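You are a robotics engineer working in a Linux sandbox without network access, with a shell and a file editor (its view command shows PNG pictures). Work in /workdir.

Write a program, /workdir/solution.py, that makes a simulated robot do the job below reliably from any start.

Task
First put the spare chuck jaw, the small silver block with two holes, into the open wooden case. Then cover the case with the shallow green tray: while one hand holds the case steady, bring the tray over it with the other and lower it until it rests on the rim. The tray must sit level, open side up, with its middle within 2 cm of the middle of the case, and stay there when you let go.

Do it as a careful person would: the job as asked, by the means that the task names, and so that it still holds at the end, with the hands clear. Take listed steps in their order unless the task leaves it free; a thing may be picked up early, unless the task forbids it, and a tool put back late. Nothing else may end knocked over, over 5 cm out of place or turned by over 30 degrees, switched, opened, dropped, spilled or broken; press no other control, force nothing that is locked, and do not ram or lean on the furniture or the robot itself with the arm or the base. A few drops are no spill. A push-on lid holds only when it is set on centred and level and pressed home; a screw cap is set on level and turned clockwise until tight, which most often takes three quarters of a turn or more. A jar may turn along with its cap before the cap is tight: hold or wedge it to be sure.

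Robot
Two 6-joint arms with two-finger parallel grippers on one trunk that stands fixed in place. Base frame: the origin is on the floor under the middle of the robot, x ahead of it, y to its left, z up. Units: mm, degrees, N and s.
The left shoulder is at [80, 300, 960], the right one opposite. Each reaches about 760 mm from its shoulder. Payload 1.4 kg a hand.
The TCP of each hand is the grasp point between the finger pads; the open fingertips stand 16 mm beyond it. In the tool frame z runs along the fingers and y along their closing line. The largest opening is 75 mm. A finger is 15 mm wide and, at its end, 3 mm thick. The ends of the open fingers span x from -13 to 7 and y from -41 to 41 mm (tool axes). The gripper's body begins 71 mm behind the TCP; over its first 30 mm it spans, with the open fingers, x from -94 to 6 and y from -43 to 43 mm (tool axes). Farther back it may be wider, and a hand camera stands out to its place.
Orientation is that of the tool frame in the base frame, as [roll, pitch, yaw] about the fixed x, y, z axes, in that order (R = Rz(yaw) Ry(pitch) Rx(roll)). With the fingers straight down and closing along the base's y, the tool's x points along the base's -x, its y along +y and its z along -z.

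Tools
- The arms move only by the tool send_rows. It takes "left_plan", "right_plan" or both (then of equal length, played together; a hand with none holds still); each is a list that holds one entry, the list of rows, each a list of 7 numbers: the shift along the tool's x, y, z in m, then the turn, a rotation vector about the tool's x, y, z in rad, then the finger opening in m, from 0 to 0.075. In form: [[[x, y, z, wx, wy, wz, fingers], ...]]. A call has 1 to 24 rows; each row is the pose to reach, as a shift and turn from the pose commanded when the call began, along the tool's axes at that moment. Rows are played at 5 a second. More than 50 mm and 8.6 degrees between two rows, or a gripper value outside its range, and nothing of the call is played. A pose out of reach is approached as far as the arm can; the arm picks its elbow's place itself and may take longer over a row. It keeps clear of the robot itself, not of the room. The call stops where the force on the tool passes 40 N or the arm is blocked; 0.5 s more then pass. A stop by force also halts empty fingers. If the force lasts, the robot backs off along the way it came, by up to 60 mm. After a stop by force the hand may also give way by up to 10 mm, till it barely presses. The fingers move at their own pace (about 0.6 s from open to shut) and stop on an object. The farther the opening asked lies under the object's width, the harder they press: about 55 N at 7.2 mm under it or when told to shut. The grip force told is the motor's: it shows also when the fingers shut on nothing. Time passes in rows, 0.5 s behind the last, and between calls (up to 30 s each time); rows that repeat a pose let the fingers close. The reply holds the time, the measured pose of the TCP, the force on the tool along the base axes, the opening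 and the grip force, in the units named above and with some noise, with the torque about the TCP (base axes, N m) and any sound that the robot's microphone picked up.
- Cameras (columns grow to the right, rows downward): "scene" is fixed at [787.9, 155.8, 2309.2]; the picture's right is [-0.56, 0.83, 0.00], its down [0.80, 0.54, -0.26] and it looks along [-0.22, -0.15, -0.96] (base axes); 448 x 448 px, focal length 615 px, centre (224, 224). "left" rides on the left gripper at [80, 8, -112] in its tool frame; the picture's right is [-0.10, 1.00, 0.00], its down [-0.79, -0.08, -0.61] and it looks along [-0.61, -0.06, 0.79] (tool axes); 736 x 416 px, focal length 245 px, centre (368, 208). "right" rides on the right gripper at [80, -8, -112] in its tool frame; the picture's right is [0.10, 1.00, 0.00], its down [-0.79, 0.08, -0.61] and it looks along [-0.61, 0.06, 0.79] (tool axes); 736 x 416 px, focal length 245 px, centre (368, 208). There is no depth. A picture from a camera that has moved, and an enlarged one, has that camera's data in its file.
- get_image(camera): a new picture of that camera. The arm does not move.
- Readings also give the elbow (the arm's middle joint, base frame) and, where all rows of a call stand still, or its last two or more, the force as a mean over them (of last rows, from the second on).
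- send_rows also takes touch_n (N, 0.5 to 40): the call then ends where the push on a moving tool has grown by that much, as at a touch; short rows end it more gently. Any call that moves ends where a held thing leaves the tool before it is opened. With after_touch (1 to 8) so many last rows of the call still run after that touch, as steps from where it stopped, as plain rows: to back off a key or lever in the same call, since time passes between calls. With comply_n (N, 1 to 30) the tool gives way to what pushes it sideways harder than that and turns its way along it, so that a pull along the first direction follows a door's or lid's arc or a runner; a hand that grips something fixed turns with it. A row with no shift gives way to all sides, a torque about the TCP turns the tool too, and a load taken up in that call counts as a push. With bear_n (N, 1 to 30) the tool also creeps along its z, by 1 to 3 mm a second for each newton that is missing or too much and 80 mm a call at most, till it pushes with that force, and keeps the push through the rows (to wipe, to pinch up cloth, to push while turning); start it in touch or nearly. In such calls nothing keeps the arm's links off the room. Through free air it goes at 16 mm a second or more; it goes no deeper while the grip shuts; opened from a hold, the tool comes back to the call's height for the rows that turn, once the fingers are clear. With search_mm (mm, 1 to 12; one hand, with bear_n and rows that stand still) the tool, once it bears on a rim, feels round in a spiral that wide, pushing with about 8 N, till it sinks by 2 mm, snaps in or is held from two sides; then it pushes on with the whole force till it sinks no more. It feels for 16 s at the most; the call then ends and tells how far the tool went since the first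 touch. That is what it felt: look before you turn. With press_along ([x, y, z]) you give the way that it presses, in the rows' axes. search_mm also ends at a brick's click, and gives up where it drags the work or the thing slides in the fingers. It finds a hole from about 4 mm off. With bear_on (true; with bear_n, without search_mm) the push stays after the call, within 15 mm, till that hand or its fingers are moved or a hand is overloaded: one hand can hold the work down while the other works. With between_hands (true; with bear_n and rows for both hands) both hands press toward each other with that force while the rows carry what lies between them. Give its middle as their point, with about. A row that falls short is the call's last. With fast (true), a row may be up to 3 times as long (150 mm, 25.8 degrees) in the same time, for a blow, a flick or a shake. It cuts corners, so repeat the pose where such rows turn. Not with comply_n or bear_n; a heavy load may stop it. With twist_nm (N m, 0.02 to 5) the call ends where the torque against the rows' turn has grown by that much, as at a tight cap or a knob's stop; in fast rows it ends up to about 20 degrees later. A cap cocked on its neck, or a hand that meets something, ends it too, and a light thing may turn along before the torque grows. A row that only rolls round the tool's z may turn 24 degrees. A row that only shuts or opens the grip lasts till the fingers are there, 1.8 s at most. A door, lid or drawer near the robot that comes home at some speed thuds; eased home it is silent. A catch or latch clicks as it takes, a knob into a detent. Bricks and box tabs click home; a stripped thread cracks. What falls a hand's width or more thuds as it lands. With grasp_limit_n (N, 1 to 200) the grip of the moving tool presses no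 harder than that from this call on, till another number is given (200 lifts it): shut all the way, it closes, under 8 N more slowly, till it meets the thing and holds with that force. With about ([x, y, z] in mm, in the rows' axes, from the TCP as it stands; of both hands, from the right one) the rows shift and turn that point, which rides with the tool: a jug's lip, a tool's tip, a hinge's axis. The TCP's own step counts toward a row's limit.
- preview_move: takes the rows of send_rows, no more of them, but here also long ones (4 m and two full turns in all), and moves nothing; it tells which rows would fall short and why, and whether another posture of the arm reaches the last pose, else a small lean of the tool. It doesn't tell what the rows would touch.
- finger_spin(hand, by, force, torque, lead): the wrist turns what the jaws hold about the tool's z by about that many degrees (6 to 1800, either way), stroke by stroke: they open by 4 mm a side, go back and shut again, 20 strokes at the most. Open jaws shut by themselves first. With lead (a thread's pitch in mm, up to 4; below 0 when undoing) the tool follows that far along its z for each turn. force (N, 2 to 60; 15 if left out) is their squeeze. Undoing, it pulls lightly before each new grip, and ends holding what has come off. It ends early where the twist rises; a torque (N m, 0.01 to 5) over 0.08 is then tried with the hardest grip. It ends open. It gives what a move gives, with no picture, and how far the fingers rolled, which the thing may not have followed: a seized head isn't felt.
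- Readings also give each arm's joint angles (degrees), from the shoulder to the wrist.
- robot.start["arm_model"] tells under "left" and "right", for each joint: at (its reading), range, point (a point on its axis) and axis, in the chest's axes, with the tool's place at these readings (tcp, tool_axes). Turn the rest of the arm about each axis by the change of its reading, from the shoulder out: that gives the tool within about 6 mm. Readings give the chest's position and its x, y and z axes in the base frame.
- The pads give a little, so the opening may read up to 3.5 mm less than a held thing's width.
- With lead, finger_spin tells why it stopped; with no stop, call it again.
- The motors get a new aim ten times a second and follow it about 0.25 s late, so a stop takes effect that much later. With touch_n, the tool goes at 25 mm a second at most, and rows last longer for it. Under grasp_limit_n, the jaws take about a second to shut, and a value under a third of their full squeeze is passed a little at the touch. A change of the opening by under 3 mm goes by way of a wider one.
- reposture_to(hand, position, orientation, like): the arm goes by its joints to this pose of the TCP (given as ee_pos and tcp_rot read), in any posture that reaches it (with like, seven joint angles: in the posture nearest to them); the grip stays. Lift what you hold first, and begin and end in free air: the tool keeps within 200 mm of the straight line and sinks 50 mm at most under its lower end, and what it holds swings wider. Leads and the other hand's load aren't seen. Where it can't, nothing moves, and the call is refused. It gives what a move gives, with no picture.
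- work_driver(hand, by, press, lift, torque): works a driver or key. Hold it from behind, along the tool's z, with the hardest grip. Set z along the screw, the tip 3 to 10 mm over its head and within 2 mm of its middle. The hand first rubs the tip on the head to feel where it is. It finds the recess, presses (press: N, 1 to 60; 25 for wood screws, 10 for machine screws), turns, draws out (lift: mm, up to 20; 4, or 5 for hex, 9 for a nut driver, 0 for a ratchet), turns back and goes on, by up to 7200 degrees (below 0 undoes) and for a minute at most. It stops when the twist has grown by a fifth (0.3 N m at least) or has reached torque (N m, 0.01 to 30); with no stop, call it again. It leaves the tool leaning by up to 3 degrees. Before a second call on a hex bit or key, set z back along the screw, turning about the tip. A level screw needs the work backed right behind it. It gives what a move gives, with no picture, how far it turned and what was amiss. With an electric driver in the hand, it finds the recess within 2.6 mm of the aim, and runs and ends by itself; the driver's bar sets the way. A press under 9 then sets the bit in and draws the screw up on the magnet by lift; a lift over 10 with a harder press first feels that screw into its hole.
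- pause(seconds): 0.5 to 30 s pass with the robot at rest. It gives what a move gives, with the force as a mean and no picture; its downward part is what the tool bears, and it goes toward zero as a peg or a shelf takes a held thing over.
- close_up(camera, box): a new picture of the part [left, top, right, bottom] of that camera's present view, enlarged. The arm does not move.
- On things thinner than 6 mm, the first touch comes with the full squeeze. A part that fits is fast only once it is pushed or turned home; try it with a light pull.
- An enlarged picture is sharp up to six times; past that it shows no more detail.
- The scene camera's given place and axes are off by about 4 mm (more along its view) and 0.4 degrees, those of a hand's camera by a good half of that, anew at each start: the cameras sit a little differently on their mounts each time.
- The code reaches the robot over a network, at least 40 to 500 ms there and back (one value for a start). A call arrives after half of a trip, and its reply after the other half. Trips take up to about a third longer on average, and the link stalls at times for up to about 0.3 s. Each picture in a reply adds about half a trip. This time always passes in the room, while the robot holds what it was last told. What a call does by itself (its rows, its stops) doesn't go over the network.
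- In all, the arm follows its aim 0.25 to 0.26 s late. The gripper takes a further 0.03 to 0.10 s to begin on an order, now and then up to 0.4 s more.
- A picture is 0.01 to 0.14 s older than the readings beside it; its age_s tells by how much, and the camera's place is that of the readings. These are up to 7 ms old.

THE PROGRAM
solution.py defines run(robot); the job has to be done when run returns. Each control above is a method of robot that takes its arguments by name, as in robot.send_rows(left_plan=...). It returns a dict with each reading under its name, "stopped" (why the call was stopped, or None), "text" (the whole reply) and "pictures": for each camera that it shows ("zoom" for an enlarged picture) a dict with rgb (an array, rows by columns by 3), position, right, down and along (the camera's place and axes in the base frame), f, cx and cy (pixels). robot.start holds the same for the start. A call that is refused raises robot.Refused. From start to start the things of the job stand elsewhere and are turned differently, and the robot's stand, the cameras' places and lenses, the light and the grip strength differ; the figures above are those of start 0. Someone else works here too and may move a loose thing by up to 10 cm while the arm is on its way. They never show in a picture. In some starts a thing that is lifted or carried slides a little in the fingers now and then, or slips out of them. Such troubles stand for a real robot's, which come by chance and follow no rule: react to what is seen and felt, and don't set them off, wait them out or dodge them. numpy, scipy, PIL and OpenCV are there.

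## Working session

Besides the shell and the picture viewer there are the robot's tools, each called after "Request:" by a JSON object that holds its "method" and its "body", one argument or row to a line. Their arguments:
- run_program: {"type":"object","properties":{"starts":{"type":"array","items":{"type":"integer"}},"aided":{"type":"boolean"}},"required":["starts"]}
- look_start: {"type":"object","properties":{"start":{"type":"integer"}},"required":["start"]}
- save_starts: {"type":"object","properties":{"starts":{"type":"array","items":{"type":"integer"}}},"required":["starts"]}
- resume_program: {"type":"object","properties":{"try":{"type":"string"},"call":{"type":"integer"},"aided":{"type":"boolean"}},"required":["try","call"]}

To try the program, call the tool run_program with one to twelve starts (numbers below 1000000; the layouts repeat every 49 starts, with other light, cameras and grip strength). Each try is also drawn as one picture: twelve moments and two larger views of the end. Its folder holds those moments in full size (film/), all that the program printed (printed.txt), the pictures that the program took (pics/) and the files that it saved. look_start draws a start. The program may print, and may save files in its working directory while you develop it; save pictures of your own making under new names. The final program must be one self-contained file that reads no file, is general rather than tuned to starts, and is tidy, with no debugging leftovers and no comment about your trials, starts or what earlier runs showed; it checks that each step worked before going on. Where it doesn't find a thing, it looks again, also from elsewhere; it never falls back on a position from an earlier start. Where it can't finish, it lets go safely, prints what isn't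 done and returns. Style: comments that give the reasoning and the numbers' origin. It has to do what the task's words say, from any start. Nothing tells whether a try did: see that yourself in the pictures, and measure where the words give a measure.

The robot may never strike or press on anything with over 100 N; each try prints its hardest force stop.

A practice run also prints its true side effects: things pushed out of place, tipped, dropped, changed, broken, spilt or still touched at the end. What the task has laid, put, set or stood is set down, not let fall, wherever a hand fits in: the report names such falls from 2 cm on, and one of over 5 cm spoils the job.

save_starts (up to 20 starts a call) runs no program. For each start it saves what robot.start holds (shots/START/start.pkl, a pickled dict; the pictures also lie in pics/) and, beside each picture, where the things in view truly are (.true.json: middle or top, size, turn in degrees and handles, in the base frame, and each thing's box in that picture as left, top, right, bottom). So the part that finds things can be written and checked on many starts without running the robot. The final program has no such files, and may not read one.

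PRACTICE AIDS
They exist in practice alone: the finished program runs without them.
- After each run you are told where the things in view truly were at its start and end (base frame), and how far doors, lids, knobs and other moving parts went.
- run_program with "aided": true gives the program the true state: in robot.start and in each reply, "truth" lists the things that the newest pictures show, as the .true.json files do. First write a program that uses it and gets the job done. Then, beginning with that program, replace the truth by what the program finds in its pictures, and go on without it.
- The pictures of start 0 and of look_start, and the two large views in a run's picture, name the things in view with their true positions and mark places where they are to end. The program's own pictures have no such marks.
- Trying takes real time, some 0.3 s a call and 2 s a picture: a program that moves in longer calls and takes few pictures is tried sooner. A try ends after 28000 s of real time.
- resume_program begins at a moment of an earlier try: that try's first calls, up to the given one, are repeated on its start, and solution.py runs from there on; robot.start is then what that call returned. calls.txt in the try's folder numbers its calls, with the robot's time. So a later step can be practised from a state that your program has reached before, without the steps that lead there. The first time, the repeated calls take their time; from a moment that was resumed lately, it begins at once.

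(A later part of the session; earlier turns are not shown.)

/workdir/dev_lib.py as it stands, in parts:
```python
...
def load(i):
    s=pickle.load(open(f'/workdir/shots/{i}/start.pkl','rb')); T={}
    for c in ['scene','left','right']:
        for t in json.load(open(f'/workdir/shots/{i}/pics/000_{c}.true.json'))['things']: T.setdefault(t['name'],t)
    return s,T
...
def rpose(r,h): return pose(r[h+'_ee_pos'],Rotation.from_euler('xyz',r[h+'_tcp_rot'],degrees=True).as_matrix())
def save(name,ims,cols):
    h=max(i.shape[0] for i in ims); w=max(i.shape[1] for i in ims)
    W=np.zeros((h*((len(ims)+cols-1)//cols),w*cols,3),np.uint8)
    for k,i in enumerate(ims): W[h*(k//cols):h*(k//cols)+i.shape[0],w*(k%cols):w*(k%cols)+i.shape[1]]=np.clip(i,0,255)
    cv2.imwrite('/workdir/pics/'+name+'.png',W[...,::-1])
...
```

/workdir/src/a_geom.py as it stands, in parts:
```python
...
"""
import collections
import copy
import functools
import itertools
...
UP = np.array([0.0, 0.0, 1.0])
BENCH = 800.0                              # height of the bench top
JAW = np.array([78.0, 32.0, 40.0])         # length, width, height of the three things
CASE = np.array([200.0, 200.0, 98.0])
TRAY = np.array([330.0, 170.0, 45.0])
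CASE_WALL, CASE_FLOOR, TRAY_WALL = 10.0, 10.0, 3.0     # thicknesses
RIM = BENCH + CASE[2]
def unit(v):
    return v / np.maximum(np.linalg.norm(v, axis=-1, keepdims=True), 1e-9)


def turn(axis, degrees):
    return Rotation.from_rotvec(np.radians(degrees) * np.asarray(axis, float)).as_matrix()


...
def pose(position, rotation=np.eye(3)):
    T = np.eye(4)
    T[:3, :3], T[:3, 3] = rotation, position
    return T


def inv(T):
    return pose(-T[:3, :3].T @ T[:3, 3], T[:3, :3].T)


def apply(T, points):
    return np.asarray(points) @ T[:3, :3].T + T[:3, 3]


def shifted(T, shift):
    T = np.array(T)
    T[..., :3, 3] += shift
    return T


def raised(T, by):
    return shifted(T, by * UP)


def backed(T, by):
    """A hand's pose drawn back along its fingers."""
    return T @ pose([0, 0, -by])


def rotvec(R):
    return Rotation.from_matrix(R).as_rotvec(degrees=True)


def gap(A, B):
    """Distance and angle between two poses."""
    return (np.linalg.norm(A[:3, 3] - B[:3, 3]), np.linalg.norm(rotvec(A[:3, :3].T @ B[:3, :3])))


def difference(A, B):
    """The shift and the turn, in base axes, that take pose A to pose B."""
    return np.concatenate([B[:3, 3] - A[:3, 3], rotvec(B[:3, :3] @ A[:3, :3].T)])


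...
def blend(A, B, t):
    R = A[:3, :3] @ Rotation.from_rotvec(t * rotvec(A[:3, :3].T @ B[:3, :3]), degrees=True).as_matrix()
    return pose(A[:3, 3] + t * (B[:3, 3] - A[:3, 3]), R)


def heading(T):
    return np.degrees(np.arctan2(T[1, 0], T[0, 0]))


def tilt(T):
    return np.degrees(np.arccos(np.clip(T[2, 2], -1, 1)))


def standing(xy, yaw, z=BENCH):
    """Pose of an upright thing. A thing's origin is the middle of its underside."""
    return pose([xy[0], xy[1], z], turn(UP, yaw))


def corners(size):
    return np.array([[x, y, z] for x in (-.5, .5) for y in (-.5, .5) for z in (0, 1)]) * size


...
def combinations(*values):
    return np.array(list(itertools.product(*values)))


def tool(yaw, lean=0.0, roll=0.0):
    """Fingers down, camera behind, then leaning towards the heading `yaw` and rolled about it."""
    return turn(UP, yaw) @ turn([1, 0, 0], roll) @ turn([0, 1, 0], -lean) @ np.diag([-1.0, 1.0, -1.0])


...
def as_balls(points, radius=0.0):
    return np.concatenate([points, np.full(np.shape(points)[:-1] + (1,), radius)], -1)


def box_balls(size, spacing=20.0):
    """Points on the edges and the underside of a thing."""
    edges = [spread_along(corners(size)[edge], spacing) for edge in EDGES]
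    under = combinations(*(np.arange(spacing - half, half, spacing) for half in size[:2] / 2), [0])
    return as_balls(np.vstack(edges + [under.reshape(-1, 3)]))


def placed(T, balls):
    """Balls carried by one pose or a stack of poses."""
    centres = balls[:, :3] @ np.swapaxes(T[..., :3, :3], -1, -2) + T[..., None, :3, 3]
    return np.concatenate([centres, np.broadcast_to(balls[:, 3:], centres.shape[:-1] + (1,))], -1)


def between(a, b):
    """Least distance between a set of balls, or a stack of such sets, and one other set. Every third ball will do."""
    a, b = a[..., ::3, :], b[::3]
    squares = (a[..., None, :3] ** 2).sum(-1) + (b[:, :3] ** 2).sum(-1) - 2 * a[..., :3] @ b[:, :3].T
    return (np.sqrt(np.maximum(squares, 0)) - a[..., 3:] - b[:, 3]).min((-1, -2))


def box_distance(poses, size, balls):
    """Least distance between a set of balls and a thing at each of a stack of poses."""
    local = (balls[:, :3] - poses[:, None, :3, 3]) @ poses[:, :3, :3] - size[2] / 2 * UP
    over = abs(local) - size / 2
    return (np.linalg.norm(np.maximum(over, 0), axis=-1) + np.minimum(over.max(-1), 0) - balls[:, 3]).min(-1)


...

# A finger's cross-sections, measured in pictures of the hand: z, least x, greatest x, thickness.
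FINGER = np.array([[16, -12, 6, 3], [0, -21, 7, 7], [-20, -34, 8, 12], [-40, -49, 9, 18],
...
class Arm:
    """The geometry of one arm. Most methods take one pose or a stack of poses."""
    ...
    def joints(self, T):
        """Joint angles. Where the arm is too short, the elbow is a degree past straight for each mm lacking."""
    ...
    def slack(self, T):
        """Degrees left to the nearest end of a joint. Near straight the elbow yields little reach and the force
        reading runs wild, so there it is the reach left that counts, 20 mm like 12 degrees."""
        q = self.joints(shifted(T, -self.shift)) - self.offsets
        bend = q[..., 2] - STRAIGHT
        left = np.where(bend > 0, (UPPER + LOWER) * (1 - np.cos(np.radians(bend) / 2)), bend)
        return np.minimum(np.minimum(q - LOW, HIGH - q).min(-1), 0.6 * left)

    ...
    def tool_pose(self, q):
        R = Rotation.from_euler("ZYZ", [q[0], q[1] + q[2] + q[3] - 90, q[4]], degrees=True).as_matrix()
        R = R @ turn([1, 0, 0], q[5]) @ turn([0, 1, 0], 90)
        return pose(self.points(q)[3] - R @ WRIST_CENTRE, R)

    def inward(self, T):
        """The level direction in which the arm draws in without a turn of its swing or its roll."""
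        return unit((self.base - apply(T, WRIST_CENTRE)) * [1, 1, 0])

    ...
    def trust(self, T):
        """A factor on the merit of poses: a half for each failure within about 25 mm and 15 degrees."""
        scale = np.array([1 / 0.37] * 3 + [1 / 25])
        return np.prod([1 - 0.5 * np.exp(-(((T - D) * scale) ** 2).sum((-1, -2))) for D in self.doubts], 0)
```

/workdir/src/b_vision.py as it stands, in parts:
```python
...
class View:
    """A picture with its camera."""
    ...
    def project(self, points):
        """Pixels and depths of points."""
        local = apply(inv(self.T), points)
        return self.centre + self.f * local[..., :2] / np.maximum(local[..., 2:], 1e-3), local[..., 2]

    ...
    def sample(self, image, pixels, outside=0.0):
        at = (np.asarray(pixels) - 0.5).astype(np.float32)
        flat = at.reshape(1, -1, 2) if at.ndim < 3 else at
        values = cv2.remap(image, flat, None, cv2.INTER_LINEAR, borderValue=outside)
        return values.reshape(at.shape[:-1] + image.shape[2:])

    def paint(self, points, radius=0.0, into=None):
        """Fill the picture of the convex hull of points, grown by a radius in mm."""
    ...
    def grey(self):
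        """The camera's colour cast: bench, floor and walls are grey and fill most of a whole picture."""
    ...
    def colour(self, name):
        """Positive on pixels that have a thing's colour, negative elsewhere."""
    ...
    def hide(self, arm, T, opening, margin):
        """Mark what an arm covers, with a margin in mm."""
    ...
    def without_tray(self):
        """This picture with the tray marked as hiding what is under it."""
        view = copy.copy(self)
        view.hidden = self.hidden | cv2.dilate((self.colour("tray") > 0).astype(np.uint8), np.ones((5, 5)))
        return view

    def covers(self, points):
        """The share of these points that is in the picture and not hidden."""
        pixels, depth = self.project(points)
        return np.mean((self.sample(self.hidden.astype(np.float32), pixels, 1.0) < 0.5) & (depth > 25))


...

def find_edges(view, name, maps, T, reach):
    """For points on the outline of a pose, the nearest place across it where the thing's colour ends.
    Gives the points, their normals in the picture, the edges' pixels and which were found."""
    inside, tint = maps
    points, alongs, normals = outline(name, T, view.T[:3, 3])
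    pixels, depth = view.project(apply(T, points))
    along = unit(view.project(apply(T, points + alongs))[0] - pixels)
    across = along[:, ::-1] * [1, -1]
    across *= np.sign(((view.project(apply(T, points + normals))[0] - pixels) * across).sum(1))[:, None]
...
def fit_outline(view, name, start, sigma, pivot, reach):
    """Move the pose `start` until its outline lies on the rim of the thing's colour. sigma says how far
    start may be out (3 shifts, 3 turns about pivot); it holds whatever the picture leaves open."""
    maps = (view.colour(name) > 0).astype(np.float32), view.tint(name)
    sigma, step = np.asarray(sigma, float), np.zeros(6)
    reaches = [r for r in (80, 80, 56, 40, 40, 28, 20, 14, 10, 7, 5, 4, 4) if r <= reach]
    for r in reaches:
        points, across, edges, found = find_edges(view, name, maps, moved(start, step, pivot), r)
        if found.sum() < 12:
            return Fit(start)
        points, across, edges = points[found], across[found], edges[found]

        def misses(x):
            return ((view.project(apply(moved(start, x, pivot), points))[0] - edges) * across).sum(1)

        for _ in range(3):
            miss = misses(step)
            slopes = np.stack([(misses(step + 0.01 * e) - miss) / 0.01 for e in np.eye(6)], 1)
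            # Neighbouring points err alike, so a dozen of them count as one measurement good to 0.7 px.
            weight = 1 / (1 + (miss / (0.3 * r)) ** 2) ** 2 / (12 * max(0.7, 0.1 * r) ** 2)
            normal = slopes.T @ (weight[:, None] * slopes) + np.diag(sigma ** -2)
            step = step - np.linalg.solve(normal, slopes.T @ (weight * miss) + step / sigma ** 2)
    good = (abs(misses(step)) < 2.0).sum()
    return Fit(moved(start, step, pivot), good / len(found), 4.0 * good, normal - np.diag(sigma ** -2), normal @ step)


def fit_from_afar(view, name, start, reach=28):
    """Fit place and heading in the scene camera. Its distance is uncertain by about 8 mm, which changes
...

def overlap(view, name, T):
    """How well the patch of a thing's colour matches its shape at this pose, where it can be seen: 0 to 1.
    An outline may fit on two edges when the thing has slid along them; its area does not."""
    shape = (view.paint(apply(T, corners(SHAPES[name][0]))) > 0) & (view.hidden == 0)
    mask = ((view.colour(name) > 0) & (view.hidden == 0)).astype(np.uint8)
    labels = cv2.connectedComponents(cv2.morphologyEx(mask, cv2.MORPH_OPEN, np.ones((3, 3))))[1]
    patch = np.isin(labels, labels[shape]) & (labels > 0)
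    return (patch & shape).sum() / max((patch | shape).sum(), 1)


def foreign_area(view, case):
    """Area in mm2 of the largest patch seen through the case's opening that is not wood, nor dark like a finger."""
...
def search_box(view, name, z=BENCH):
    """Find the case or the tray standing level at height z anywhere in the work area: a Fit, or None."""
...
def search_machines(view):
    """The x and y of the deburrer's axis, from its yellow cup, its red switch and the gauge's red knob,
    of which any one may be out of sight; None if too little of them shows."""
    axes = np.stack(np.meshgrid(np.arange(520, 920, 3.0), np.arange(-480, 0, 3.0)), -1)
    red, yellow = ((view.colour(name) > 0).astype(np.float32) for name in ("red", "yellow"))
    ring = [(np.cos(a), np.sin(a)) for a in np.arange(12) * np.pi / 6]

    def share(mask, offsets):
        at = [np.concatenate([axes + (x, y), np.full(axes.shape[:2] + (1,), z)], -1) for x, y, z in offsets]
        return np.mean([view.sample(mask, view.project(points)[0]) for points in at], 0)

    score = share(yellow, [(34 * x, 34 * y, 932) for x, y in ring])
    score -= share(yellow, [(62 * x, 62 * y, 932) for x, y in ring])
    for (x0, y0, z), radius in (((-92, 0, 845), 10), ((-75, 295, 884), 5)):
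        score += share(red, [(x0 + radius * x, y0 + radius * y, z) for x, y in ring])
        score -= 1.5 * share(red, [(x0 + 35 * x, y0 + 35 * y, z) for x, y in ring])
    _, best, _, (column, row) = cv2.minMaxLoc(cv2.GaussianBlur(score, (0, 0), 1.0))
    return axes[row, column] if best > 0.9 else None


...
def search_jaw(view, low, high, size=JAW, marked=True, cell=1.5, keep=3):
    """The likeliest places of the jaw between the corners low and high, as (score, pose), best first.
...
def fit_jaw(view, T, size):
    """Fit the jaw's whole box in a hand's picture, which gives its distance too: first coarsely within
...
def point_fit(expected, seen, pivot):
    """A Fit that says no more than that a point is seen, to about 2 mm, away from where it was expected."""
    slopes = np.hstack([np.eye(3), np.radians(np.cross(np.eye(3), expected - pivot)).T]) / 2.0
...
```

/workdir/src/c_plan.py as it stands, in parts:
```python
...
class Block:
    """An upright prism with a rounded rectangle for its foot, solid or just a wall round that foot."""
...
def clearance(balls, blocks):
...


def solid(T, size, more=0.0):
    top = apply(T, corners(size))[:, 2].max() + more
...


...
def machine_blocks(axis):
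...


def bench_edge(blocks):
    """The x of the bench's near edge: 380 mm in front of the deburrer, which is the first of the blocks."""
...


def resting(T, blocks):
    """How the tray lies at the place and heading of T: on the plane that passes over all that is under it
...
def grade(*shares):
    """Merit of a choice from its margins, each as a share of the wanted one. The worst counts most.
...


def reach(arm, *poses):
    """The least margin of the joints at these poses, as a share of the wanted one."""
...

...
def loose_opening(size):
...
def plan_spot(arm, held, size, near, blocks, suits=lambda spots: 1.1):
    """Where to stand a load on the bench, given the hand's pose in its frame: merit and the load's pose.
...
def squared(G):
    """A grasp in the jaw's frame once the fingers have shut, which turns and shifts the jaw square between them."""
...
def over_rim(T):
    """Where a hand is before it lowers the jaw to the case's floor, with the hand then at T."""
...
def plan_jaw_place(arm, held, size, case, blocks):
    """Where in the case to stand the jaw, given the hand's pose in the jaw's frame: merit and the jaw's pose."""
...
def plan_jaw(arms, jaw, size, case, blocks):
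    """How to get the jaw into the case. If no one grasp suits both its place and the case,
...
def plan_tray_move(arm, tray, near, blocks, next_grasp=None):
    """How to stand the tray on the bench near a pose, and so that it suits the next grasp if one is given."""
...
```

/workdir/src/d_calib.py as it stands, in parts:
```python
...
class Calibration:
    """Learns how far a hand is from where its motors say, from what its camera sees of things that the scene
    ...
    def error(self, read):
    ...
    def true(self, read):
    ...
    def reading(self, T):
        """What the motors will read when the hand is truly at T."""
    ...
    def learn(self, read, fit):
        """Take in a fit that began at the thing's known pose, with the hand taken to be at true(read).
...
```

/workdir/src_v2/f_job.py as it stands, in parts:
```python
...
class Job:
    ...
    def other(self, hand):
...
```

```bash
cd /workdir && cat > src/e_hand.py <<'EOF'


# ---------------------------------------------------------------- moving a hand

class Setback(Exception):
    """A step did not work out. The hands let go safely and the job goes on from a new look."""


# The most that a row moves, in mm and degrees; rows are played at five a second.
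BRISK, STEADY, GENTLE = (36.0, 7.0), (20.0, 4.5), (5.0, 2.0)
KEEP_OFF = 28.0        # clearance wanted on the way: the arm trails its aim and cuts corners

# What a hand carries: its size, its pose in the tool frame, and the opening when it was taken up.
Load = collections.namedtuple("Load", "size pose width")


def paced(curve, pace):
    """Poses along curve(0 ... 1), evenly spaced for the pace but for a soft start and end."""
    knots = np.linspace(0, 1, 13)
    poses = [curve(t) for t in knots]
    rows = np.cumsum([0] + [max(np.array(gap(a, b)) / pace) + 1e-6 for a, b in zip(poses, poses[1:])])
    steps = np.ones(int(rows[-1] * 1.05 + 2))
    steps[[0, -1]] = 0.5
    return np.array([curve(t) for t in np.interp(np.cumsum(steps) / steps.sum() * rows[-1], rows, knots)])


def straight(A, B, pace):
    return paced(lambda t: blend(A, B, t), pace)


def joint_ways(arm, A, B, pace):
    """Ways from A to B along which the joints move evenly, so that they are in reach throughout: directly,
    then by way of postures with the arm lifted and drawn in more and more. A way is a list of legs."""
    a, b = arm.joints(A), arm.joints(B)
    lifts = [np.array([0, -up, bend, 0, 0, 0]) for up, bend in
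             ((0, 0), (7, 0), (12, 10), (14, 0), (22, 12), (20, 24), (24, 0), (34, 24))]

    @functools.lru_cache(None)
    def leg(start, end):
        return paced(lambda t: arm.tool_pose((1 - t) * np.array(start) + t * np.array(end)), pace)

    for i, j in sorted(itertools.product(range(len(lifts)), repeat=2), key=lambda ij: sum(ij) + max(ij)):
        stops = [tuple(q) for q in (a, a + lifts[i], b + lifts[j], b)]
        yield [leg(start, end) for start, end in zip(stops, stops[1:]) if start != end]


def level_ways(arm, A, B, pace):
    """Ways from A to B that keep a load level. The wrist swings round the shoulder: evenly, then in arcs that
    rise or bend in or out, and with the load's turn made early or late."""
    ends = np.array([apply(T, WRIST_CENTRE) - arm.base for T in (A, B)])
    swings, radii = np.degrees(np.arctan2(ends[:, 1], ends[:, 0])), np.hypot(ends[:, 0], ends[:, 1])
    # The load turns the way round that the wrist's roll can follow, which may be the long way.
    R, change = B[:3, :3] @ A[:3, :3].T, arm.joints(B) - arm.joints(A)
    degrees = np.degrees(np.arctan2(R[1, 0] - R[0, 1], R[0, 0] + R[1, 1]))
    degrees += 360 * round((change[0] - change[5] - degrees) / 360)
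    unturned = pose(B[:3, 3], turn(UP, -degrees) @ B[:3, :3])

    def curve(bend, early, rise, t):
        arc = 4 * t * (1 - t)
        R = turn(UP, degrees * (t + early * arc / 4)) @ blend(A, unturned, t)[:3, :3]
        wrist = turn(UP, swings @ (1 - t, t)) @ [radii @ (1 - t, t) + bend * arc, 0, ends[:, 2] @ (1 - t, t) + rise * arc]
        return pose(arm.base + wrist - R @ WRIST_CENTRE, R)

    for shape in itertools.product((0, -50, 50, -100, -150), (0, 0.9, -0.9), (10, 50, 110)):
        yield [paced(functools.partial(curve, *shape), pace)]


class Hand(Arm):
    """One arm of the robot. Poses given to it and by it are true ones, as far as its calibration knows."""

    def __init__(self, robot, name, readings):
        super().__init__(name)
        self.robot, self.readings = robot, readings
        self.calibration = Calibration(self)
        self.opening = 75.0     # as ordered
        self.load = None
        self.aim = self.T       # the pose that it last set out for
        self.way_out = None     # while it is in close quarters: a pose in the clear, straight from here

    @property
    def read(self):
        R = Rotation.from_euler("xyz", self.readings[self.name + "_tcp_rot"], degrees=True).as_matrix()
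        return pose(self.readings[self.name + "_ee_pos"], R)

    @property
    def T(self):
        return self.calibration.true(self.read)

    @property
    def width(self):
        return max(0.0, float(self.readings[self.name + "_grip_width"]))

    @property
    def carried(self):
        """The load's pose."""
        return self.T @ self.load.pose

    def carries(self, size):
        return self.load is not None and self.load.size is size

    def balls(self, T):
        """Arm, hand and load with the hand at T."""
        body = self.body(T, max(self.width, self.opening))
        return np.concatenate([body, placed(T @ self.load.pose, box_balls(self.load.size))], -2) if self.load else body

    def failure(self, what):
        """A Setback that lies with this hand's pose, so the next plan will rather have another."""
        self.doubts.append(self.aim)
        return Setback(f"the {self.name} hand {what}")

    def play(self, poses, **options):
        """Go through poses; tells why the robot stopped, if it did. Rows count from where the hand was told
        to be, which it trails by some mm. Counting them from the reading makes up for that."""
        reads = [self.read] + [self.calibration.reading(T) for T in poses]
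        for k in range(0, len(poses), 24):
            steps = [inv(reads[k]) @ read for read in reads[k + 1:k + 25]]
            rows = [[*(S[:3, 3] / 1000), *np.radians(rotvec(S[:3, :3])), self.opening / 1000] for S in steps]
            reply = self.robot.send_rows(**{self.name + "_plan": [np.round(rows, 5).tolist()]}, **options)
            self.readings.update(reply)
            if self.load and self.width < 0.5 * self.load.width:
                self.load = None
                raise Setback(f"what the {self.name} hand carried has slipped out")
            if reply["stopped"]:
                return reply["stopped"]
        return None

    def follow(self, poses):
        if stopped := self.play(poses):
            raise self.failure(f"was stopped ({stopped})")

    def move(self, T):
        self.follow(straight(self.T, T, STEADY))

    def settle(self, T, within):
        """Take out what friction and sag leave of a move."""
        for _ in range(4):
            distance, angle = gap(self.T, T)
            if distance < within and angle < within / 2:
                break
            self.move(T)

    def fingers(self, opening, **options):
        self.opening = opening
        self.play([self.T], **options)

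    def overhead(self, T, blocks):
        """The pose above T at which hand and load would pass over the case; drawn in, if the arm is too short."""
        balls = self.balls(T)
        rise = RIM + OVER_RIM - (balls[:, 2] - balls[:, 3]).min()
        if rise < OVER_RIM / 2:
            return T
        backs = np.array([0, 25, 50, 80, 120])
        tops = np.array([shifted(T, rise * UP + back * self.inward(T)) for back in backs])
        free = clearance(self.balls(np.linspace(T, tops, 7)[1:]), blocks).min(0)
        merit = grade(reach(self, tops), free / np.clip(clearance(balls, blocks), 5, KEEP_OFF)) - backs / 1000
        return tops[merit.argmax()]

    def rise(self, blocks):
        """Get out from among the things."""
        here = self.T
        if (top := self.overhead(here, blocks)) is not here:
            self.move(top)

    def cross(self, T, blocks, other):
        """Go to T by the first way that keeps off the blocks and the other arm, or else by the best."""
        start, neighbour = self.T, other.balls(other.T)
        pace = STEADY if self.load or gap(start, T)[0] < 120 else BRISK
        ways = joint_ways(self, start, T, pace)
        if self.carries(TRAY):
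            ways = itertools.chain(level_ways(self, start, T, pace), ways)

        def margins(poses):
            balls = self.balls(poses)
            spaces = [block.distance(balls).min(-1) for block in blocks]
            spaces.append(between(self.body(poses, self.width), neighbour) - 15)
            if self.load:
                spaces.append(box_distance(poses @ self.load.pose, self.load.size, neighbour))
            return np.stack(spaces + [self.slack(poses) / GOOD_SLACK * KEEP_OFF * 1.5], -1)

        ends = np.array([start, T])
        at_ends = margins(ends)
        least, best = KEEP_OFF - 8, None
        for legs in ways:
            poses = np.concatenate(legs or [ends])
            # Close to an end no more can be asked for than there is at that end.
            from_ends = np.linalg.norm(poses[:, None, :3, 3] - ends[:, :3, 3], axis=-1)
            wanted = np.minimum((at_ends + 0.15 * from_ends[..., None] - 5).min(1), KEEP_OFF)
            lack = (wanted - margins(poses)).max()
            if lack < least - 2:
                least, best = lack, legs
            if least < 3:
                break
        if best is None:
            raise self.failure("found no free way")
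        for leg in best:
            self.follow(leg)

    def approach(self, T):
        """Go to T slowly, in steps that each aim back at the straight line; tells how many mm short of T
        something resisted. Friction hides a light touch in the force, but the soft arm (about 0.5 N a mm)
        shows it by falling behind. Getting under way against friction takes up to 20 mm by itself."""
        way = unit(T[:3, 3] - self.T[:3, 3])
        left = (T[:3, 3] - self.T[:3, 3]) @ way
        behind, wound, limit = 0.0, 0.0, 28.0
        while left > 3 and behind < limit:
            step = min(left, 12.0)
            stopped = self.play(straight(self.T, shifted(T, (step - left) * way), GENTLE), touch_n=20)
            before, left = left, (T[:3, 3] - self.T[:3, 3]) @ way
            missed = step - (before - left)
            if missed < 0.3 * step:
                behind, wound, limit = 0.0, 0.0, 15.0
            else:
                behind, wound = behind + missed, 0.0 if stopped else wound + missed
        if left > 3 and wound:
            # Take the push back, or the hand would spring forward as it opens.
            self.play(straight(self.T, shifted(self.T, -0.8 * wound * way), STEADY))
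        return left

    def grasp(self, T, width, force=200):
        """Come from the stand-off to T and shut the fingers on something this wide."""
        self.way_out = backed(T, STAND_OFF)
        self.settle(self.way_out, 6)
        if self.approach(T) > 8:
            raise self.failure("met something on its way in")
        self.settle(T, 3.5)
        self.fingers(0.0, grasp_limit_n=force)
        # The pads give, so the opening may read up to 3.5 mm less than the width.
        if not max(1.0, width - 4.5) < self.width < width + 3:
            raise self.failure(f"shut to {self.width:.0f} mm instead of {width:.0f}")

    def lift(self, size, T):
        """Take up the thing at pose T that the fingers have shut on."""
        self.load, self.way_out = Load(size, inv(self.T) @ T, self.width), None
        self.move(raised(self.T, LIFT))

    def set_down(self, T):
        """Lower the load, which should come to rest with the hand at T. Tells how far above T it did."""
        return self.approach(raised(T, -28)) - 28

    def back_out(self):
        """Leave close quarters by the way out, slowly at first."""
        if self.way_out is not None:
            way_out, self.way_out = self.way_out, None
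            self.approach(blend(self.T, way_out, 30 / max(gap(self.T, way_out)[0], 30)))
            self.move(way_out)

    def release(self, opening):
        self.load = None
        self.fingers(min(opening, 75.0))
        self.back_out()
EOF
```

```text
(no output)
```

```bash
cd /workdir && python3 - <<'EOF'
import re
p='src/b_vision.py'; s=open(p).read()
a=s.index('def find_edges'); b=s.index('def overlap')
s=s[:a]+re.sub(r'\breach\b','scope',s[a:b]).replace('reaches = [r for r in (80, 80, 56, 40, 40, 28, 20, 14, 10, 7, 5, 4, 4) if r <= scope]\n    for r in reaches:','for r in [r for r in (80, 80, 56, 40, 40, 28, 20, 14, 10, 7, 5, 4, 4) if r <= scope]:')+s[b:]
s=s.replace('''start may be out (3 shifts, 3 turns about pivot); it holds whatever the picture leaves open."""''','''start may be out (3 shifts, 3 turns about pivot); it holds whatever the picture leaves open.
    Edges are sought within `scope` pixels at first, then ever closer."""''')
open(p,'w').write(s)
p='src/a_geom.py'; s=open(p).read()
s=s.replace('import collections\n','import collections\nimport contextlib\n')
open(p,'w').write(s)
p='src/e_hand.py'; s=open(p).read()
s=s.replace('''                self.load = None
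                raise Setback(f"what''','''                # What has fallen may lie round the fingers, so they leave straight up.
                self.load, self.way_out = None, raised(self.T if self.way_out is None else self.way_out, STAND_OFF)
                raise Setback(f"what''')
open(p,'w').write(s)
EOF
cat > src/f_job.py <<'EOF'


# ---------------------------------------------------------------- the job

# Until the machines are found: nothing on the bench's front half is higher than the case.
UNKNOWN_ROOM = [RIM_LEVEL, ROBOT_BEAM, Block(standing((1560, 0), 0), (2000, 3000), 1300),
                Block(standing((300, -850), 0), (1200, 400), 1500)]
JAW_LOW, JAW_HIGH = np.array([230.0, -540.0]), np.array([760.0, 360.0])     # where the jaw is looked for
JAW_LIES = (JAW, JAW[[0, 2, 1]], JAW[[2, 1, 0]])    # its size upright or upside down, on a side, on an end
CENTRED = 14.0         # of the 20 mm allowed between the middles, the rest is kept for the error of measuring
ROUNDS = 18            # of a look and a step; three are enough when nothing goes wrong


def footprint(T, size, more=30.0):
    """Points all over a thing and a little round it."""
    return apply(T, combinations(*(np.linspace(-half - more, half + more, 6) for half in size[:2] / 2), (0, size[2])))


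class Job:
    def __init__(self, robot):
        self.robot = robot
        self.troubles = (Setback, robot.Refused, ValueError)
        readings = dict(robot.start)
        self.hands = self.left, self.right = Hand(robot, "left", readings), Hand(robot, "right", readings)
        self.first_picture = robot.start["pictures"]["scene"]
        self.white = {name: View(picture).grey() for name, picture in robot.start["pictures"].items()}
        self.machines = None
        self.at = {}            # poses of what stands free, as the scene camera has them
        self.home = {}          # where the jaw and the tray were first taken from
        self.sizes = {"jaw": JAW, "case": CASE, "tray": TRAY}
        self.jaw_handled = self.jaw_in = self.tray_laid = False

    def other(self, hand):
        return self.left if hand is self.right else self.right

    def blocks(self, *without):
        things = [solid(T, self.sizes[name]) for name, T in self.at.items() if name not in without]
        return (self.machines or UNKNOWN_ROOM) + things

    # ---- going about

    def travel(self, hand, T):
        """Take a hand to T, crossing above the case's rim. The case may no longer be where it was seen,
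        so it is looked at again before the hand goes any lower."""
        hand.aim, blocks = T, self.blocks()
        hand.rise(blocks)
        top = hand.overhead(T, blocks)
        hand.cross(top, blocks + [RIM_LEVEL], self.other(hand))
        if top is not T:
            hand.settle(top, 8)
            self.check("case")
            hand.move(T)

    def look_at(self, hand, point, like=None):
        """Take a hand's camera to where the things round a point show well: in a posture near that
        of the pose `like`, or else looking down steeply."""
        towards = np.degrees(np.arctan2(*(point - hand.base)[1::-1]))
        choices = combinations(towards + np.arange(-75, 76, 25), (10, 22, 34, 46), (300, 340))
        # The fingers hide least of what lies a little beyond their tips, 14 degrees off their direction.
        poses = np.array([pose(point, tool(yaw, lean)) @ pose(distance * np.array([0.25, 0, -0.97]) - [80, 0, -112])
                          for yaw, lean, distance in choices])
        balls, other = hand.balls(poses), self.other(hand)
        merit = grade(reach(hand, poses), clearance(balls, self.blocks()) / 55, clearance(balls, [RIM_LEVEL]) / OVER_RIM,
                      between(balls, other.balls(other.T)) / 90) * hand.trust(poses)
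        cost = 3 * choices[:, 1] if like is None else np.linalg.norm(hand.joints(poses) - hand.joints(like), axis=1)
        self.travel(hand, poses[np.argmax(merit * np.exp(-cost / 600))])

    def park(self, points):
        """Fold the arms to where they hide the least of these points from the scene camera."""
        for hand in self.hands:
            # A load is kept over the bench. Staying put is only a choice for a hand that is folded already.
            least_x = bench_edge(self.machines) + 40 - hand.base[0] if hand.load else -np.inf
            poses = [hand.T] * bool(gap(hand.T, pose(hand.base))[0] < 300)
            for swing in hand.side * np.array([45, 20, 70, 0, 88, -20]):
                radius = np.clip(least_x / np.cos(np.radians(swing)), 250, 800)
                poses.append(pose(hand.base + turn(UP, swing) @ [radius, 0, 80], tool(swing, 25)))
            poses, in_view = np.array(poses), []
            for T in poses:
                view = View(self.first_picture)
                view.hide(hand, T, 75, 15)
                in_view.append(view.covers(points) + 0.1 - gap(T, hand.T)[0] / 20000)
            merit = grade(reach(hand, poses), clearance(hand.balls(poses), self.blocks()) / 40) * hand.trust(poses)
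            best = poses[np.argmax(merit * in_view)]
            if gap(best, hand.T)[0] > 20:
                self.travel(hand, best)

    def lift(self, hand, name, T):
        self.home.setdefault(name, self.at.pop(name))
        hand.lift(self.sizes[name], T)

    def put_down(self, hand, spot=None):
        """Stand a hand's load on the bench: at this spot, or else near where it came from."""
        name, size, held = "tray" if hand.carries(TRAY) else "jaw", hand.load.size, inv(hand.load.pose)
        if spot is None:
            merit, spot = plan_spot(hand, held, size, self.home[name], self.blocks())
            if merit <= 0:
                raise Setback(f"there is no room to put the {name} down")
        self.travel(hand, raised(spot @ held, LIFT))
        hand.way_out = hand.aim
        if hand.set_down(spot @ held) > 25:
            raise hand.failure(f"could not lower the {name} to the bench")
        self.at[name], hand.way_out = spot, backed(hand.T, STAND_OFF)
        hand.release(loose_opening(size))

    # ---- looking

    def prepare(self, view, own=None):
        """Set a picture's white and mark the arms in it. A hand is where its own camera expects it."""
        view.white = self.white[own.name if own else "scene"]
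        for hand in self.hands:
            view.hide(hand, hand.T, hand.width, 2 if hand is own else 8 if hand.calibration.sightings else 14)
            if hand.load and not hand.carries(TRAY):
                view.paint(apply(hand.carried, corners(hand.load.size)), 6, view.hidden)
        return view

    def scene_view(self, points=None):
        """A picture of the scene camera, enlarged to these points if any are given."""
        if points is None:
            return self.prepare(View(self.robot.get_image(camera="scene")["pictures"]["scene"]))
        whole = View(self.first_picture)
        pixels = whole.project(points)[0]
        side = int(np.clip(np.ptp(pixels, axis=0).max(), whole.size.min() / 6, whole.size.min()))
        corner = np.clip((pixels.max(0) + pixels.min(0) - side) / 2, 0, whole.size - side).astype(int)
        box = [int(v) for v in (*corner, *(corner + side))]
        return self.prepare(View(self.robot.close_up(camera="scene", box=box)["pictures"]["zoom"]))

    def hand_view(self, hand):
        view = View(self.robot.get_image(camera=hand.name)["pictures"][hand.name])
        view.T = hand.T @ inv(hand.read) @ view.T
        return self.prepare(view, hand)

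    def check(self, name):
        """Make sure that the case or the tray is still in its place, as far as the scene camera sees it."""
        T, view = self.at[name], self.scene_view()
        if name == "case":
            view = view.without_tray()
        fit = fit_from_afar(view, name, T, 14)
        stirred = fit.seen > 100 and gap(fit.T, T)[0] > 12
        # A shift by 35 mm leaves 0.7 of a shape's overlap with itself.
        if stirred or (view.covers(footprint(T, self.sizes[name], 0)) > 0.3 and overlap(view, name, T) < 0.7):
            raise Setback(f"the {name} has been moved")

    def sight(self, hand, name):
        """Check the case or the tray, then learn from how it shows in a hand's camera where that hand is.
        Of a tray that lies aslant the scene camera knows too little; then it is the hand that places it."""
        self.check(name)
        T, view = self.at[name], self.hand_view(hand)
        aslant = tilt(T) > 1
        wide = aslant or not hand.calibration.sightings
        sigma, scope, limits = ([15] * 3 + [5] * 3, 56, (40, 12)) if wide else ([8, 8, 6, 2, 2, 2], 40, (22, 6))
        fit = fit_outline(view, name, T, sigma, hand.T[:3, 3], scope)
        too_far = np.greater(gap(T @ inv(fit.T) @ hand.T, hand.T), limits).any()
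        if too_far or fit.share < 0.55 or fit.seen < 120 or overlap(view, name, fit.T) < 0.72:
            hand.calibration = Calibration(hand)      # the fault may lie in what it has learnt
            raise hand.failure(f"does not see the {name} where it should be")
        if aslant:
            self.at[name] = fit.T
        else:
            hand.calibration.learn(hand.read, fit)

    def calibrate(self, hand, name, like=None):
        self.look_at(hand, apply(self.at[name], self.sizes[name][2] / 2 * UP), like)
        self.sight(hand, name)

    # ---- finding the things; each finder notes the pose and tells whether it found one

    def find_case(self, view):
        """With the tray on it little of the case shows, so it is first looked for closely where it was."""
        def accept(view, fit):
            found = fit is not None and fit.share > 0.6 and fit.seen > 150 and overlap(view, "case", fit.T) > 0.7
            if found:
                self.at["case"] = standing(fit.T[:2, 3], heading(fit.T))
            return found

        if "tray" in self.home:
            close = self.scene_view(footprint(self.at["case"], CASE)).without_tray()
            if accept(close, fit_from_afar(close, "case", self.at["case"])):
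                return True
        view = view.without_tray()
        return accept(view, search_box(view, "case"))

    def find_tray(self, view):
        """The tray stands on the bench, lies on the rim or leans in between. Seen from above, its place depends on
        its height, so the height is sought at which it would indeed rest on what is under it."""
        for z in (RIM, BENCH, (BENCH + RIM) / 2) if "tray" in self.home else (BENCH,):
            if (fit := search_box(view, "tray", z)) is None:
                continue
            T = resting(fit.T, self.blocks("tray", "jaw"))
            if abs(T[2, 3] - z) < CASE[2] / 4 + 1:
                fit = fit_from_afar(self.scene_view(footprint(T, TRAY, 40)), "tray", T)
                if fit.share > 0.6:
                    self.at["tray"] = resting(fit.T, self.blocks("tray", "jaw"))
                    return True
        return False

    def find_jaw(self, view, low=JAW_LOW, high=JAW_HIGH, enlarge=True):
        """Search a picture for the jaw; finds in a whole picture of the scene camera are tried in an enlarged one.
        Its sockets are a sure sign, but once it has been handled it may have fallen over."""
        finds = []
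        for size, marked in [(JAW, True)] + [(size, False) for size in JAW_LIES if self.jaw_handled]:
            for score, T in search_jaw(view, low, high, size, marked):
                if score < 0.2 or clearance(as_balls(raised(T, 10)[None, :3, 3], 5), self.blocks()) < 0:
                    continue
                if enlarge:
                    close = self.scene_view(footprint(T, size, 60))
                    score, T = (search_jaw(close, T[:2, 3] - 25, T[:2, 3] + 25, size, marked, 1.0) or [(0, T)])[0]
                if score > 0.45:
                    finds.append((score, T, size))
            if finds and marked:
                break
        if finds:
            _, self.at["jaw"], self.sizes["jaw"] = max(finds, key=lambda find: find[0])
        return bool(finds)

    def find_jaw_in_case(self, view):
        """The jaw's smallest face has 1280 mm2; half of that is taken as a sign of it."""
        self.jaw_in = self.jaw_handled and foreign_area(view, self.at["case"]) > 640
        return self.jaw_in

    def find_jaw_by_hand(self):
        """The scene camera cannot see behind the case's walls, nor silver against the same grey: look from nearby."""
        hand = self.right
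        self.calibrate(hand, "case")
        if self.find_jaw_in_case(self.hand_view(hand)):
            return True
        for xy in combinations((570.0, 400.0), (-340, -120, 100)):
            self.look_at(hand, np.append(xy, BENCH))
            if self.find_jaw(self.hand_view(hand), xy - 150, xy + 150, enlarge=False):
                return True
        return False

    def first_missing(self, view):
        """Find the things in a picture of the scene camera; gives the name of the first that does not show."""
        if self.machines is None:
            if (axis := search_machines(view)) is None:
                return "deburrer"
            self.machines = machine_blocks(axis)
        if not self.find_case(view):
            return "case"
        if not self.find_tray(view):
            return "tray"
        if self.jaw_in or self.left.load or self.right.load:
            return None
        self.at.pop("jaw", None)
        return None if self.find_jaw_in_case(view) or self.find_jaw(view) else "jaw"

    def survey(self):
        """Find all that is needed, with the arms out of the way; if anything is missed, with them elsewhere."""
        bench = combinations(np.linspace(280, 700, 8), np.linspace(-420, 680, 18), [BENCH + JAW[2]])
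        points = np.vstack([bench] + [footprint(T, self.sizes[name]) for name, T in self.at.items()])
        for _ in range(3):
            self.park(points)
            view = self.scene_view()
            if (missing := self.first_missing(view)) is None:
                return
            points = points[view.sample(view.hidden, view.project(points)[0]) > 0]
            if len(points) == 0:
                break
        if missing != "jaw" or not self.find_jaw_by_hand():
            raise Setback(f"the {missing} was not found")

    # ---- the jaw

    def sight_jaw(self, hand):
        """Find the jaw in the picture of a hand that is about to take it. That tells where the hand is, too."""
        jaw, size, before = self.at["jaw"], self.sizes["jaw"], hand.T
        score, seen = fit_jaw(self.hand_view(hand), jaw, size)
        # The jaw's own edges score 0.6 and more, chance edges up to 0.45.
        if score < 0.5 or gap(seen, jaw)[0] > 30:
            raise hand.failure("does not see the jaw where it was")
        middle = size[2] / 2 * UP
        hand.calibration.learn(hand.read, point_fit(apply(jaw, middle), apply(seen, middle), before[:3, 3]))
        seen = hand.T @ inv(before) @ seen
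        return standing(seen[:2, 3], heading(seen))

    def take_jaw(self):
        """Pick the jaw up. If the case needs another grasp than its place allows, stand it elsewhere for that."""
        size = self.sizes["jaw"]
        while True:
            merit, hand, grasp, opening, spot = plan_jaw(self.hands, self.at["jaw"], size, self.at["case"],
                                                         self.blocks("jaw", "case"))
            if merit <= 0:
                raise Setback("no hand can get at the jaw")
            if hand.calibration.sightings:
                break
            # What this teaches about the arm changes what it can reach, so the plan is made again.
            self.calibrate(hand, "case", self.at["jaw"] @ grasp)
        hand.opening = opening
        self.travel(hand, backed(self.at["jaw"] @ grasp, STAND_OFF))
        self.check("case")
        jaw = self.sight_jaw(hand)
        self.jaw_handled = True
        hand.grasp(jaw @ grasp, size[1])
        self.lift(hand, "jaw", hand.T @ inv(squared(inv(jaw) @ hand.T)))
        if spot is not None:
            self.put_down(hand, spot)

    def place_jaw(self, hand):
        """Stand the jaw on the case's floor. The next survey looks that it is there."""
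        size, held = hand.load.size, inv(hand.load.pose)
        merit, place = plan_jaw_place(hand, held, size, self.at["case"], self.blocks("case"))
        if merit <= 0:
            self.put_down(hand)
            raise Setback("the case cannot be reached with this grasp")
        above = over_rim(place @ held)
        self.travel(hand, above)
        self.sight(hand, "case")
        hand.settle(above, 6)
        hand.way_out = above
        # The jaw may have slid down in the fingers by up to 20 mm.
        if not -20 < hand.set_down(place @ held) < 25:
            raise hand.failure("did not feel the jaw come to rest on the case's floor")
        hand.release(size[1] + 2 * JAW_LOOSE)

    def put_jaw_in(self):
        if "jaw" in self.at:
            self.take_jaw()
        for hand in self.hands:
            if hand.load:
                self.place_jaw(hand)

    # ---- the tray

    def take_tray(self, grasp):
        hand = self.left
        self.travel(hand, backed(self.at["tray"] @ grasp, STAND_OFF))
        self.sight(hand, "tray")
        hand.grasp(self.at["tray"] @ grasp, TRAY_WALL)
        self.lift(hand, "tray", self.at["tray"])
        self.measure_tray_in_hand(grasp)

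    def measure_tray_in_hand(self, grasp):
        """The tray droops and may slide between the pads; the hand's camera tells how it lies now.
        A plan's margins allow for a change of 15 mm and 12 degrees; after more it is better taken anew."""
        hand = self.left
        fit = fit_outline(self.hand_view(hand), "tray", hand.carried, [6] * 6, hand.T[:3, 3], 56)
        if fit.share < 0.6:
            raise Setback("the tray does not show in the hand as it should")
        hand.load = hand.load._replace(pose=inv(hand.T) @ fit.T)
        if np.greater(gap(inv(hand.load.pose), grasp), (15, 12)).any():
            raise Setback("the tray has slid in the fingers")

    def tray_error(self):
        """How far to the side the scene camera has the carried tray from where the hand thinks it is."""
        tray = self.left.carried
        fit = fit_from_afar(self.scene_view(footprint(tray, TRAY, 40)), "tray", tray)
        return (fit.T - tray)[:3, 3] * (fit.share > 0.6 and fit.seen > 150)

    def move_tray(self, plan):
        """Stand the tray on the bench: off the case after a failed try, or turned for a better grasp."""
        if plan.merit <= 0:
            raise Setback("the left hand cannot get at the tray")
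        self.left.opening = TRAY_OPEN
        self.calibrate(self.left, "tray", self.at["tray"] @ plan.grasp)
        self.take_tray(plan.grasp)
        self.put_down(self.left, plan.goal)

    def lay_tray(self, grasp, goal):
        """Bring the tray over the case and lower it until it rests on the rim, level and in the middle."""
        hand = self.left
        # The holding hand's body overhangs the tray's place, so the tray comes down a little to the other side.
        away = goal[:3, 1] * np.sign(goal[:3, 1] @ (goal[:3, 3] - self.right.T[:3, 3]))
        self.travel(hand, shifted(goal, OVER_RIM * UP + 20 * away) @ inv(hand.load.pose))
        goal = shifted(goal, 3 * away)
        for _ in range(3):
            self.measure_tray_in_hand(grasp)
            T = shifted(goal, -self.tray_error()) @ inv(hand.load.pose)
            hand.way_out = raised(T, OVER_RIM)
            hand.settle(raised(T, 18), 4)
            height = hand.set_down(T)
            self.measure_tray_in_hand(grasp)
            miss = np.linalg.norm(((hand.carried - goal)[:3, 3] + self.tray_error())[:2])
            if abs(height) < 14 and miss < 8 and tilt(hand.carried) < 5:
                self.at["tray"], self.tray_laid, hand.way_out = goal, True, backed(hand.T, STAND_OFF)
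                return
            hand.move(raised(hand.T, OVER_RIM))
        raise hand.failure("did not get the tray to rest in the middle of the rim")

    def plan_cover(self):
        plan = plan_cover(self.left, self.right, self.at["tray"], self.at["case"], self.machines)
        if plan.merit <= 0:
            raise Setback("the hands cannot reach both the case and the tray")
        return plan

    def cover_case(self):
        left, right, case = self.left, self.right, self.at["case"]
        left.opening, right.opening = TRAY_OPEN, CASE_OPEN
        plan = self.plan_cover()
        if plan.hold is not None:
            if not right.calibration.sightings:
                self.calibrate(right, "case", case @ plan.hold)
            self.calibrate(left, "case", plan.goal @ plan.grasp)
            self.calibrate(left, "tray", self.at["tray"] @ plan.grasp)
            plan = self.plan_cover()      # again, with the errors of the arms known
        if plan.hold is None:
            self.move_tray(plan)
            return
        self.travel(right, backed(case @ plan.hold, STAND_OFF))
        self.sight(right, "case")
        # A hard pinch would tip the case to suit the fingers; 20 N on two pads is well over its weight.
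        right.grasp(case @ plan.hold, CASE_WALL, force=20)
        self.take_tray(plan.grasp)
        self.lay_tray(plan.grasp, plan.goal)
        left.release(TRAY_OPEN)
        right.release(CASE_LOOSE)

    # ---- the whole

    def get_clear(self):
        """After a setback the hands let go and leave close quarters. The jaw may stay in hand, the tray not."""
        for hand in self.hands:
            if hand.opening == 0 and not hand.load:
                hand.release(hand.width + 14)
            hand.back_out()
        if self.left.carries(TRAY):
            self.find_case(self.scene_view())
            self.put_down(self.left)

    def next_step(self):
        """Look, and do what is next. True when nothing is left to do."""
        self.get_clear()
        self.survey()
        tray = self.at["tray"]
        offset = np.linalg.norm((tray - self.at["case"])[:2, 3])
        if self.tray_laid and offset < CENTRED:
            print(f"Done: the jaw is in the case and the tray rests on the rim, {offset:.0f} mm from the middle.")
            return True
        self.tray_laid = False
        if not self.jaw_in:
            self.put_jaw_in()
        elif tray[2, 3] > BENCH + 20:
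            self.move_tray(plan_tray_move(self.left, tray, self.home.get("tray", tray), self.blocks("tray")))
        else:
            self.cover_case()
        return False

    def give_up(self):
        """Stand down what the hands hold, on the bench or else on whatever is under it, and say what is not done."""
        for hand in self.hands:
            with contextlib.suppress(*self.troubles):
                self.get_clear()
                if hand.load:
                    self.put_down(hand)
            with contextlib.suppress(*self.troubles):
                if hand.load:
                    hand.set_down(raised(hand.T, BENCH - hand.carried[2, 3]))
                    hand.way_out = backed(hand.T, STAND_OFF)
                    hand.release(hand.width + 14)
                hand.rise(self.blocks())
        if not self.jaw_in:
            print("Not done: the jaw is not in the case, and the case is not covered.")
        else:
            print("Not done: the jaw is in the case, but the tray was not seen to rest in the middle of the rim.")


def run(robot):
    job = Job(robot)
    for _ in range(ROUNDS):
        try:
            if job.next_step():
                return
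        except job.troubles as setback:
            print(f"Setback: {setback}.")
    job.give_up()
EOF
cat > dbg/z_debug.py <<'EOF'


# ======== debug only
import pickle, time, sys, traceback
np.set_printoptions(precision=1, suppress=True, linewidth=170)
_NAMES = {'jaw': 'soft chuck jaw', 'case': 'small wooden case', 'tray': 'finished parts tray'}
_print = print
_G = globals()
_last = {}
def _log(*a):
    with open('log.txt', 'a') as f: _print(*a, file=f)
def print(*a):
    _log(*a); _print(str(a[0])[:110])
    if isinstance(sys.exc_info()[1], ValueError): _log(traceback.format_exc())
def _wrap(owner, name, say):
    old = owner[name] if isinstance(owner, dict) else getattr(owner, name)
    def new(*a, **k):
        t0 = time.process_time(); r = old(*a, **k); m = say(r, *a, **k)
        if m: _log(f"  {name} {m}" + (f" cpu {time.process_time()-t0:.1f}" if time.process_time() - t0 > 1 else ""))
        return r
    owner.__setitem__(name, new) if isinstance(owner, dict) else setattr(owner, name, new)
def _lean(G): return np.degrees(np.arctan2(-(G[:2,2]@unit(G[:2,0])),-G[2,2]))
def _p(T): return None if T is None else f"{T[:3,3].round()} {heading(T):.0f}" + (f" tilt {tilt(T):.1f}" if 0.5 < tilt(T) < 90 else "")
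_play = Hand.play
def _dplay(self, poses, **o):
    r = '?'
    try:
        r = _play(self, poses, **o)
    finally:
        R = self.readings
        _log(f"    t{R['time']:.1f} {self.name[0]} n{len(poses)} {'T' if 'touch_n' in o else ''} at {self.T[:3,3].round()} err {difference(self.T, poses[-1]).round()} F {np.array(R[self.name+'_force']).round()} w {self.width:.1f} {(R['stopped'] or '')[17:90]}", [l[:100] for l in R['text'].split('\n') if 'sound' in l.lower() or 'short' in l.lower() or 'heard' in l.lower() or 'reach' in l.lower()] or '')
    return r
Hand.play = _dplay
_caller = lambda: sys._getframe(3).f_code.co_name
_wrap(_G, 'fit_outline', lambda r, v, n, T, *a: _caller() != 'fit_from_afar' and f"{n} share {r.share:.2f} seen {r.seen:.0f} diff {difference(T, r.T)} tilt {tilt(r.T):.1f}")
_wrap(_G, 'fit_from_afar', lambda r, v, n, T, *a: f"{_caller()} {n} share {r.share:.2f} seen {r.seen:.0f} diff {difference(T, r.T)[[0,1,5]]}")
_wrap(_G, 'overlap', lambda r, v, n, T: f"{_caller()} {n} {r:.2f}")
_wrap(_G, 'foreign_area', lambda r, *a: f"{r:.0f}")
_wrap(_G, 'search_jaw', lambda r, v, lo, hi, size, marked, *a: f"{size} {marked} " + '; '.join(f"{s:.2f} {_p(T)}" for s, T in r))
_wrap(_G, 'fit_jaw', lambda r, v, T, size: f"{r[0]:.2f} diff {difference(T, r[1])[[0,1,2,5]]}")
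_wrap(_G, 'plan_jaw', lambda r, *a: f"{r.merit:.2f} " + (f"{r.hand.name} lean {_lean(squared(r.grasp)):.0f} skew {rotvec(r.grasp[:3,:3] @ squared(r.grasp)[:3,:3].T)[[0,2]]} x {r.grasp[0,3]:.0f} op {r.opening} spot {_p(r.spot)}" if r.hand else ""))
_wrap(_G, 'plan_jaw_place', lambda r, *a: _caller() == 'place_jaw' and f"{r[0]:.2f} {_p(r[1])}")
_tp = lambda r, *a: f"{r.merit:.2f} " + (f"lean {_lean(r.grasp):.0f} at {r.grasp[:2,3]} goal {_p(r.goal)} hold {r.hold is not None}" if r.merit > 0 else "")
_wrap(_G, 'plan_cover', _tp); _wrap(_G, 'plan_tray_move', _tp)
_wrap(Calibration, 'learn', lambda r, self, read, fit: f"{self.arm.name} {self.error(read)}")
_wrap(Job, 'survey', lambda r, self: ' | '.join(f"{n} {_p(T)}" for n, T in self.at.items()) + f" in {self.jaw_in}")
_wrap(Hand, 'set_down', lambda r, *a: f"{r:.1f}")
_wrap(Hand, 'cross', lambda r, self, T, *a: f"{self.name} slack {self.slack(T):.0f}")
_count = [0]
def _saved(v, self, view, own=None):
    _count[0] += 1
    pickle.dump(dict(T=v.T, f=v.f, centre=v.centre, white=v.white, hidden=np.packbits(v.hidden), at=self.at, own=own and own.name, truth=_last.get('truth'), hands={h.name: (h.T, h.width, h.load and tuple(h.load)) for h in self.hands}), open(f'v{_count[0]:02d}.pkl', 'wb'))
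    m = f"v{_count[0]:02d} {own.name if own else ''}"
    for t in _last.get('truth') or []:
        for h in self.hands:
            if h.load and t['name'] == _NAMES['tray' if h.carries(TRAY) else 'jaw']:
                E = h.carried
                m += f" truth {t['centre']} yaw {t['yaw']} tilt {t['tilt']} | est {apply(E, h.load.size[2]/2*UP).round()} yaw {heading(E):.0f} tilt {tilt(E):.1f}"
    return m
_wrap(Job, 'prepare', _saved)
class _Spy:
    def __init__(self, robot): self._r = robot
    def __getattr__(self, k):
        a = getattr(self._r, k)
        if k not in ('get_image', 'close_up'): return a
        def f(**kw):
            r = a(**kw); _last['truth'] = r.get('truth'); return r
        return f
_run = run
def run(robot):
    _run(_Spy(robot))
EOF
./build.sh d
cat > dev_t9.py <<'EOF'
from dev_lib import *
F=[];O=[]
for i in range(49):
    s,T=load(i); v=View(s['pictures']['scene']); v.white=v.grey()
    for h in ('left','right'): v.hide(Arm(h),rpose(s,h),75,10)
    f=search_box(v.without_tray(),'case'); F.append(round(foreign_area(v,standing(f.T[:2,3],heading(f.T))))); O.append(round(overlap(v.without_tray(),'case',f.T),2))
print(F,min(O))
EOF
python3 dev_t9.py
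```

```text
1805 solution.py
[0, 0, 0, 0, 0, 0, 0, 0, 0, 3268, 0, 0, 0, 0, 0, 0, 0, 0, 0, 0, 0, 0, 0, 0, 0, 0, 0, 0, 0, 0, 0, 0, 0, 0, 0, 0, 0, 0, 0, 0, 0, 0, 0, 0, 0, 0, 0, 0, 0] 0.85
```

```bash
cd /workdir && cat > dev_a.py <<'EOF'
from dev_lib import *
s,T=load(9); v=View(s['pictures']['scene']); v.white=v.grey(); print(v.white*100)
for h in ('left','right'): v.hide(Arm(h),rpose(s,h),75,10)
f=search_box(v,'case'); c=v.project(f.T[:3,3]+50*UP)[0].astype(int)
cut=lambda im: cv2.resize(im[c[1]-70:c[1]+70,c[0]-70:c[0]+70].astype(np.float32),None,fx=3,fy=3,interpolation=cv2.INTER_NEAREST)
save('a',[cut(v.rgb),cut(np.dstack([(v.colour('case')>0)*255,v.hidden*255,v.hidden*0]))],2)
print(v.rgb[c[1]-30:c[1]+31:10,c[0]-30:c[0]+31:20].astype(int).reshape(7,-1))
EOF
python3 dev_a.py
```

```text
[ 93.7 105.7 100.9]
[[204 189 131 176 162 116 215 193 135 253 237 169]
 [156 138  89 208 188 130 232 211 155 218 193 133]
 [170 156 111 250 229 166 243 221 155 219 200 144]
 [188 171 124 251 227 166 255 229 164 235 210 147]
 [253 254 253 255 255 245 128 137 131 224 201 138]
 [255 254 254  79  89  84 109 119 114 215 196 141]
 [253 251 255 211 225 218 110 120 117 255 249 194]]
```

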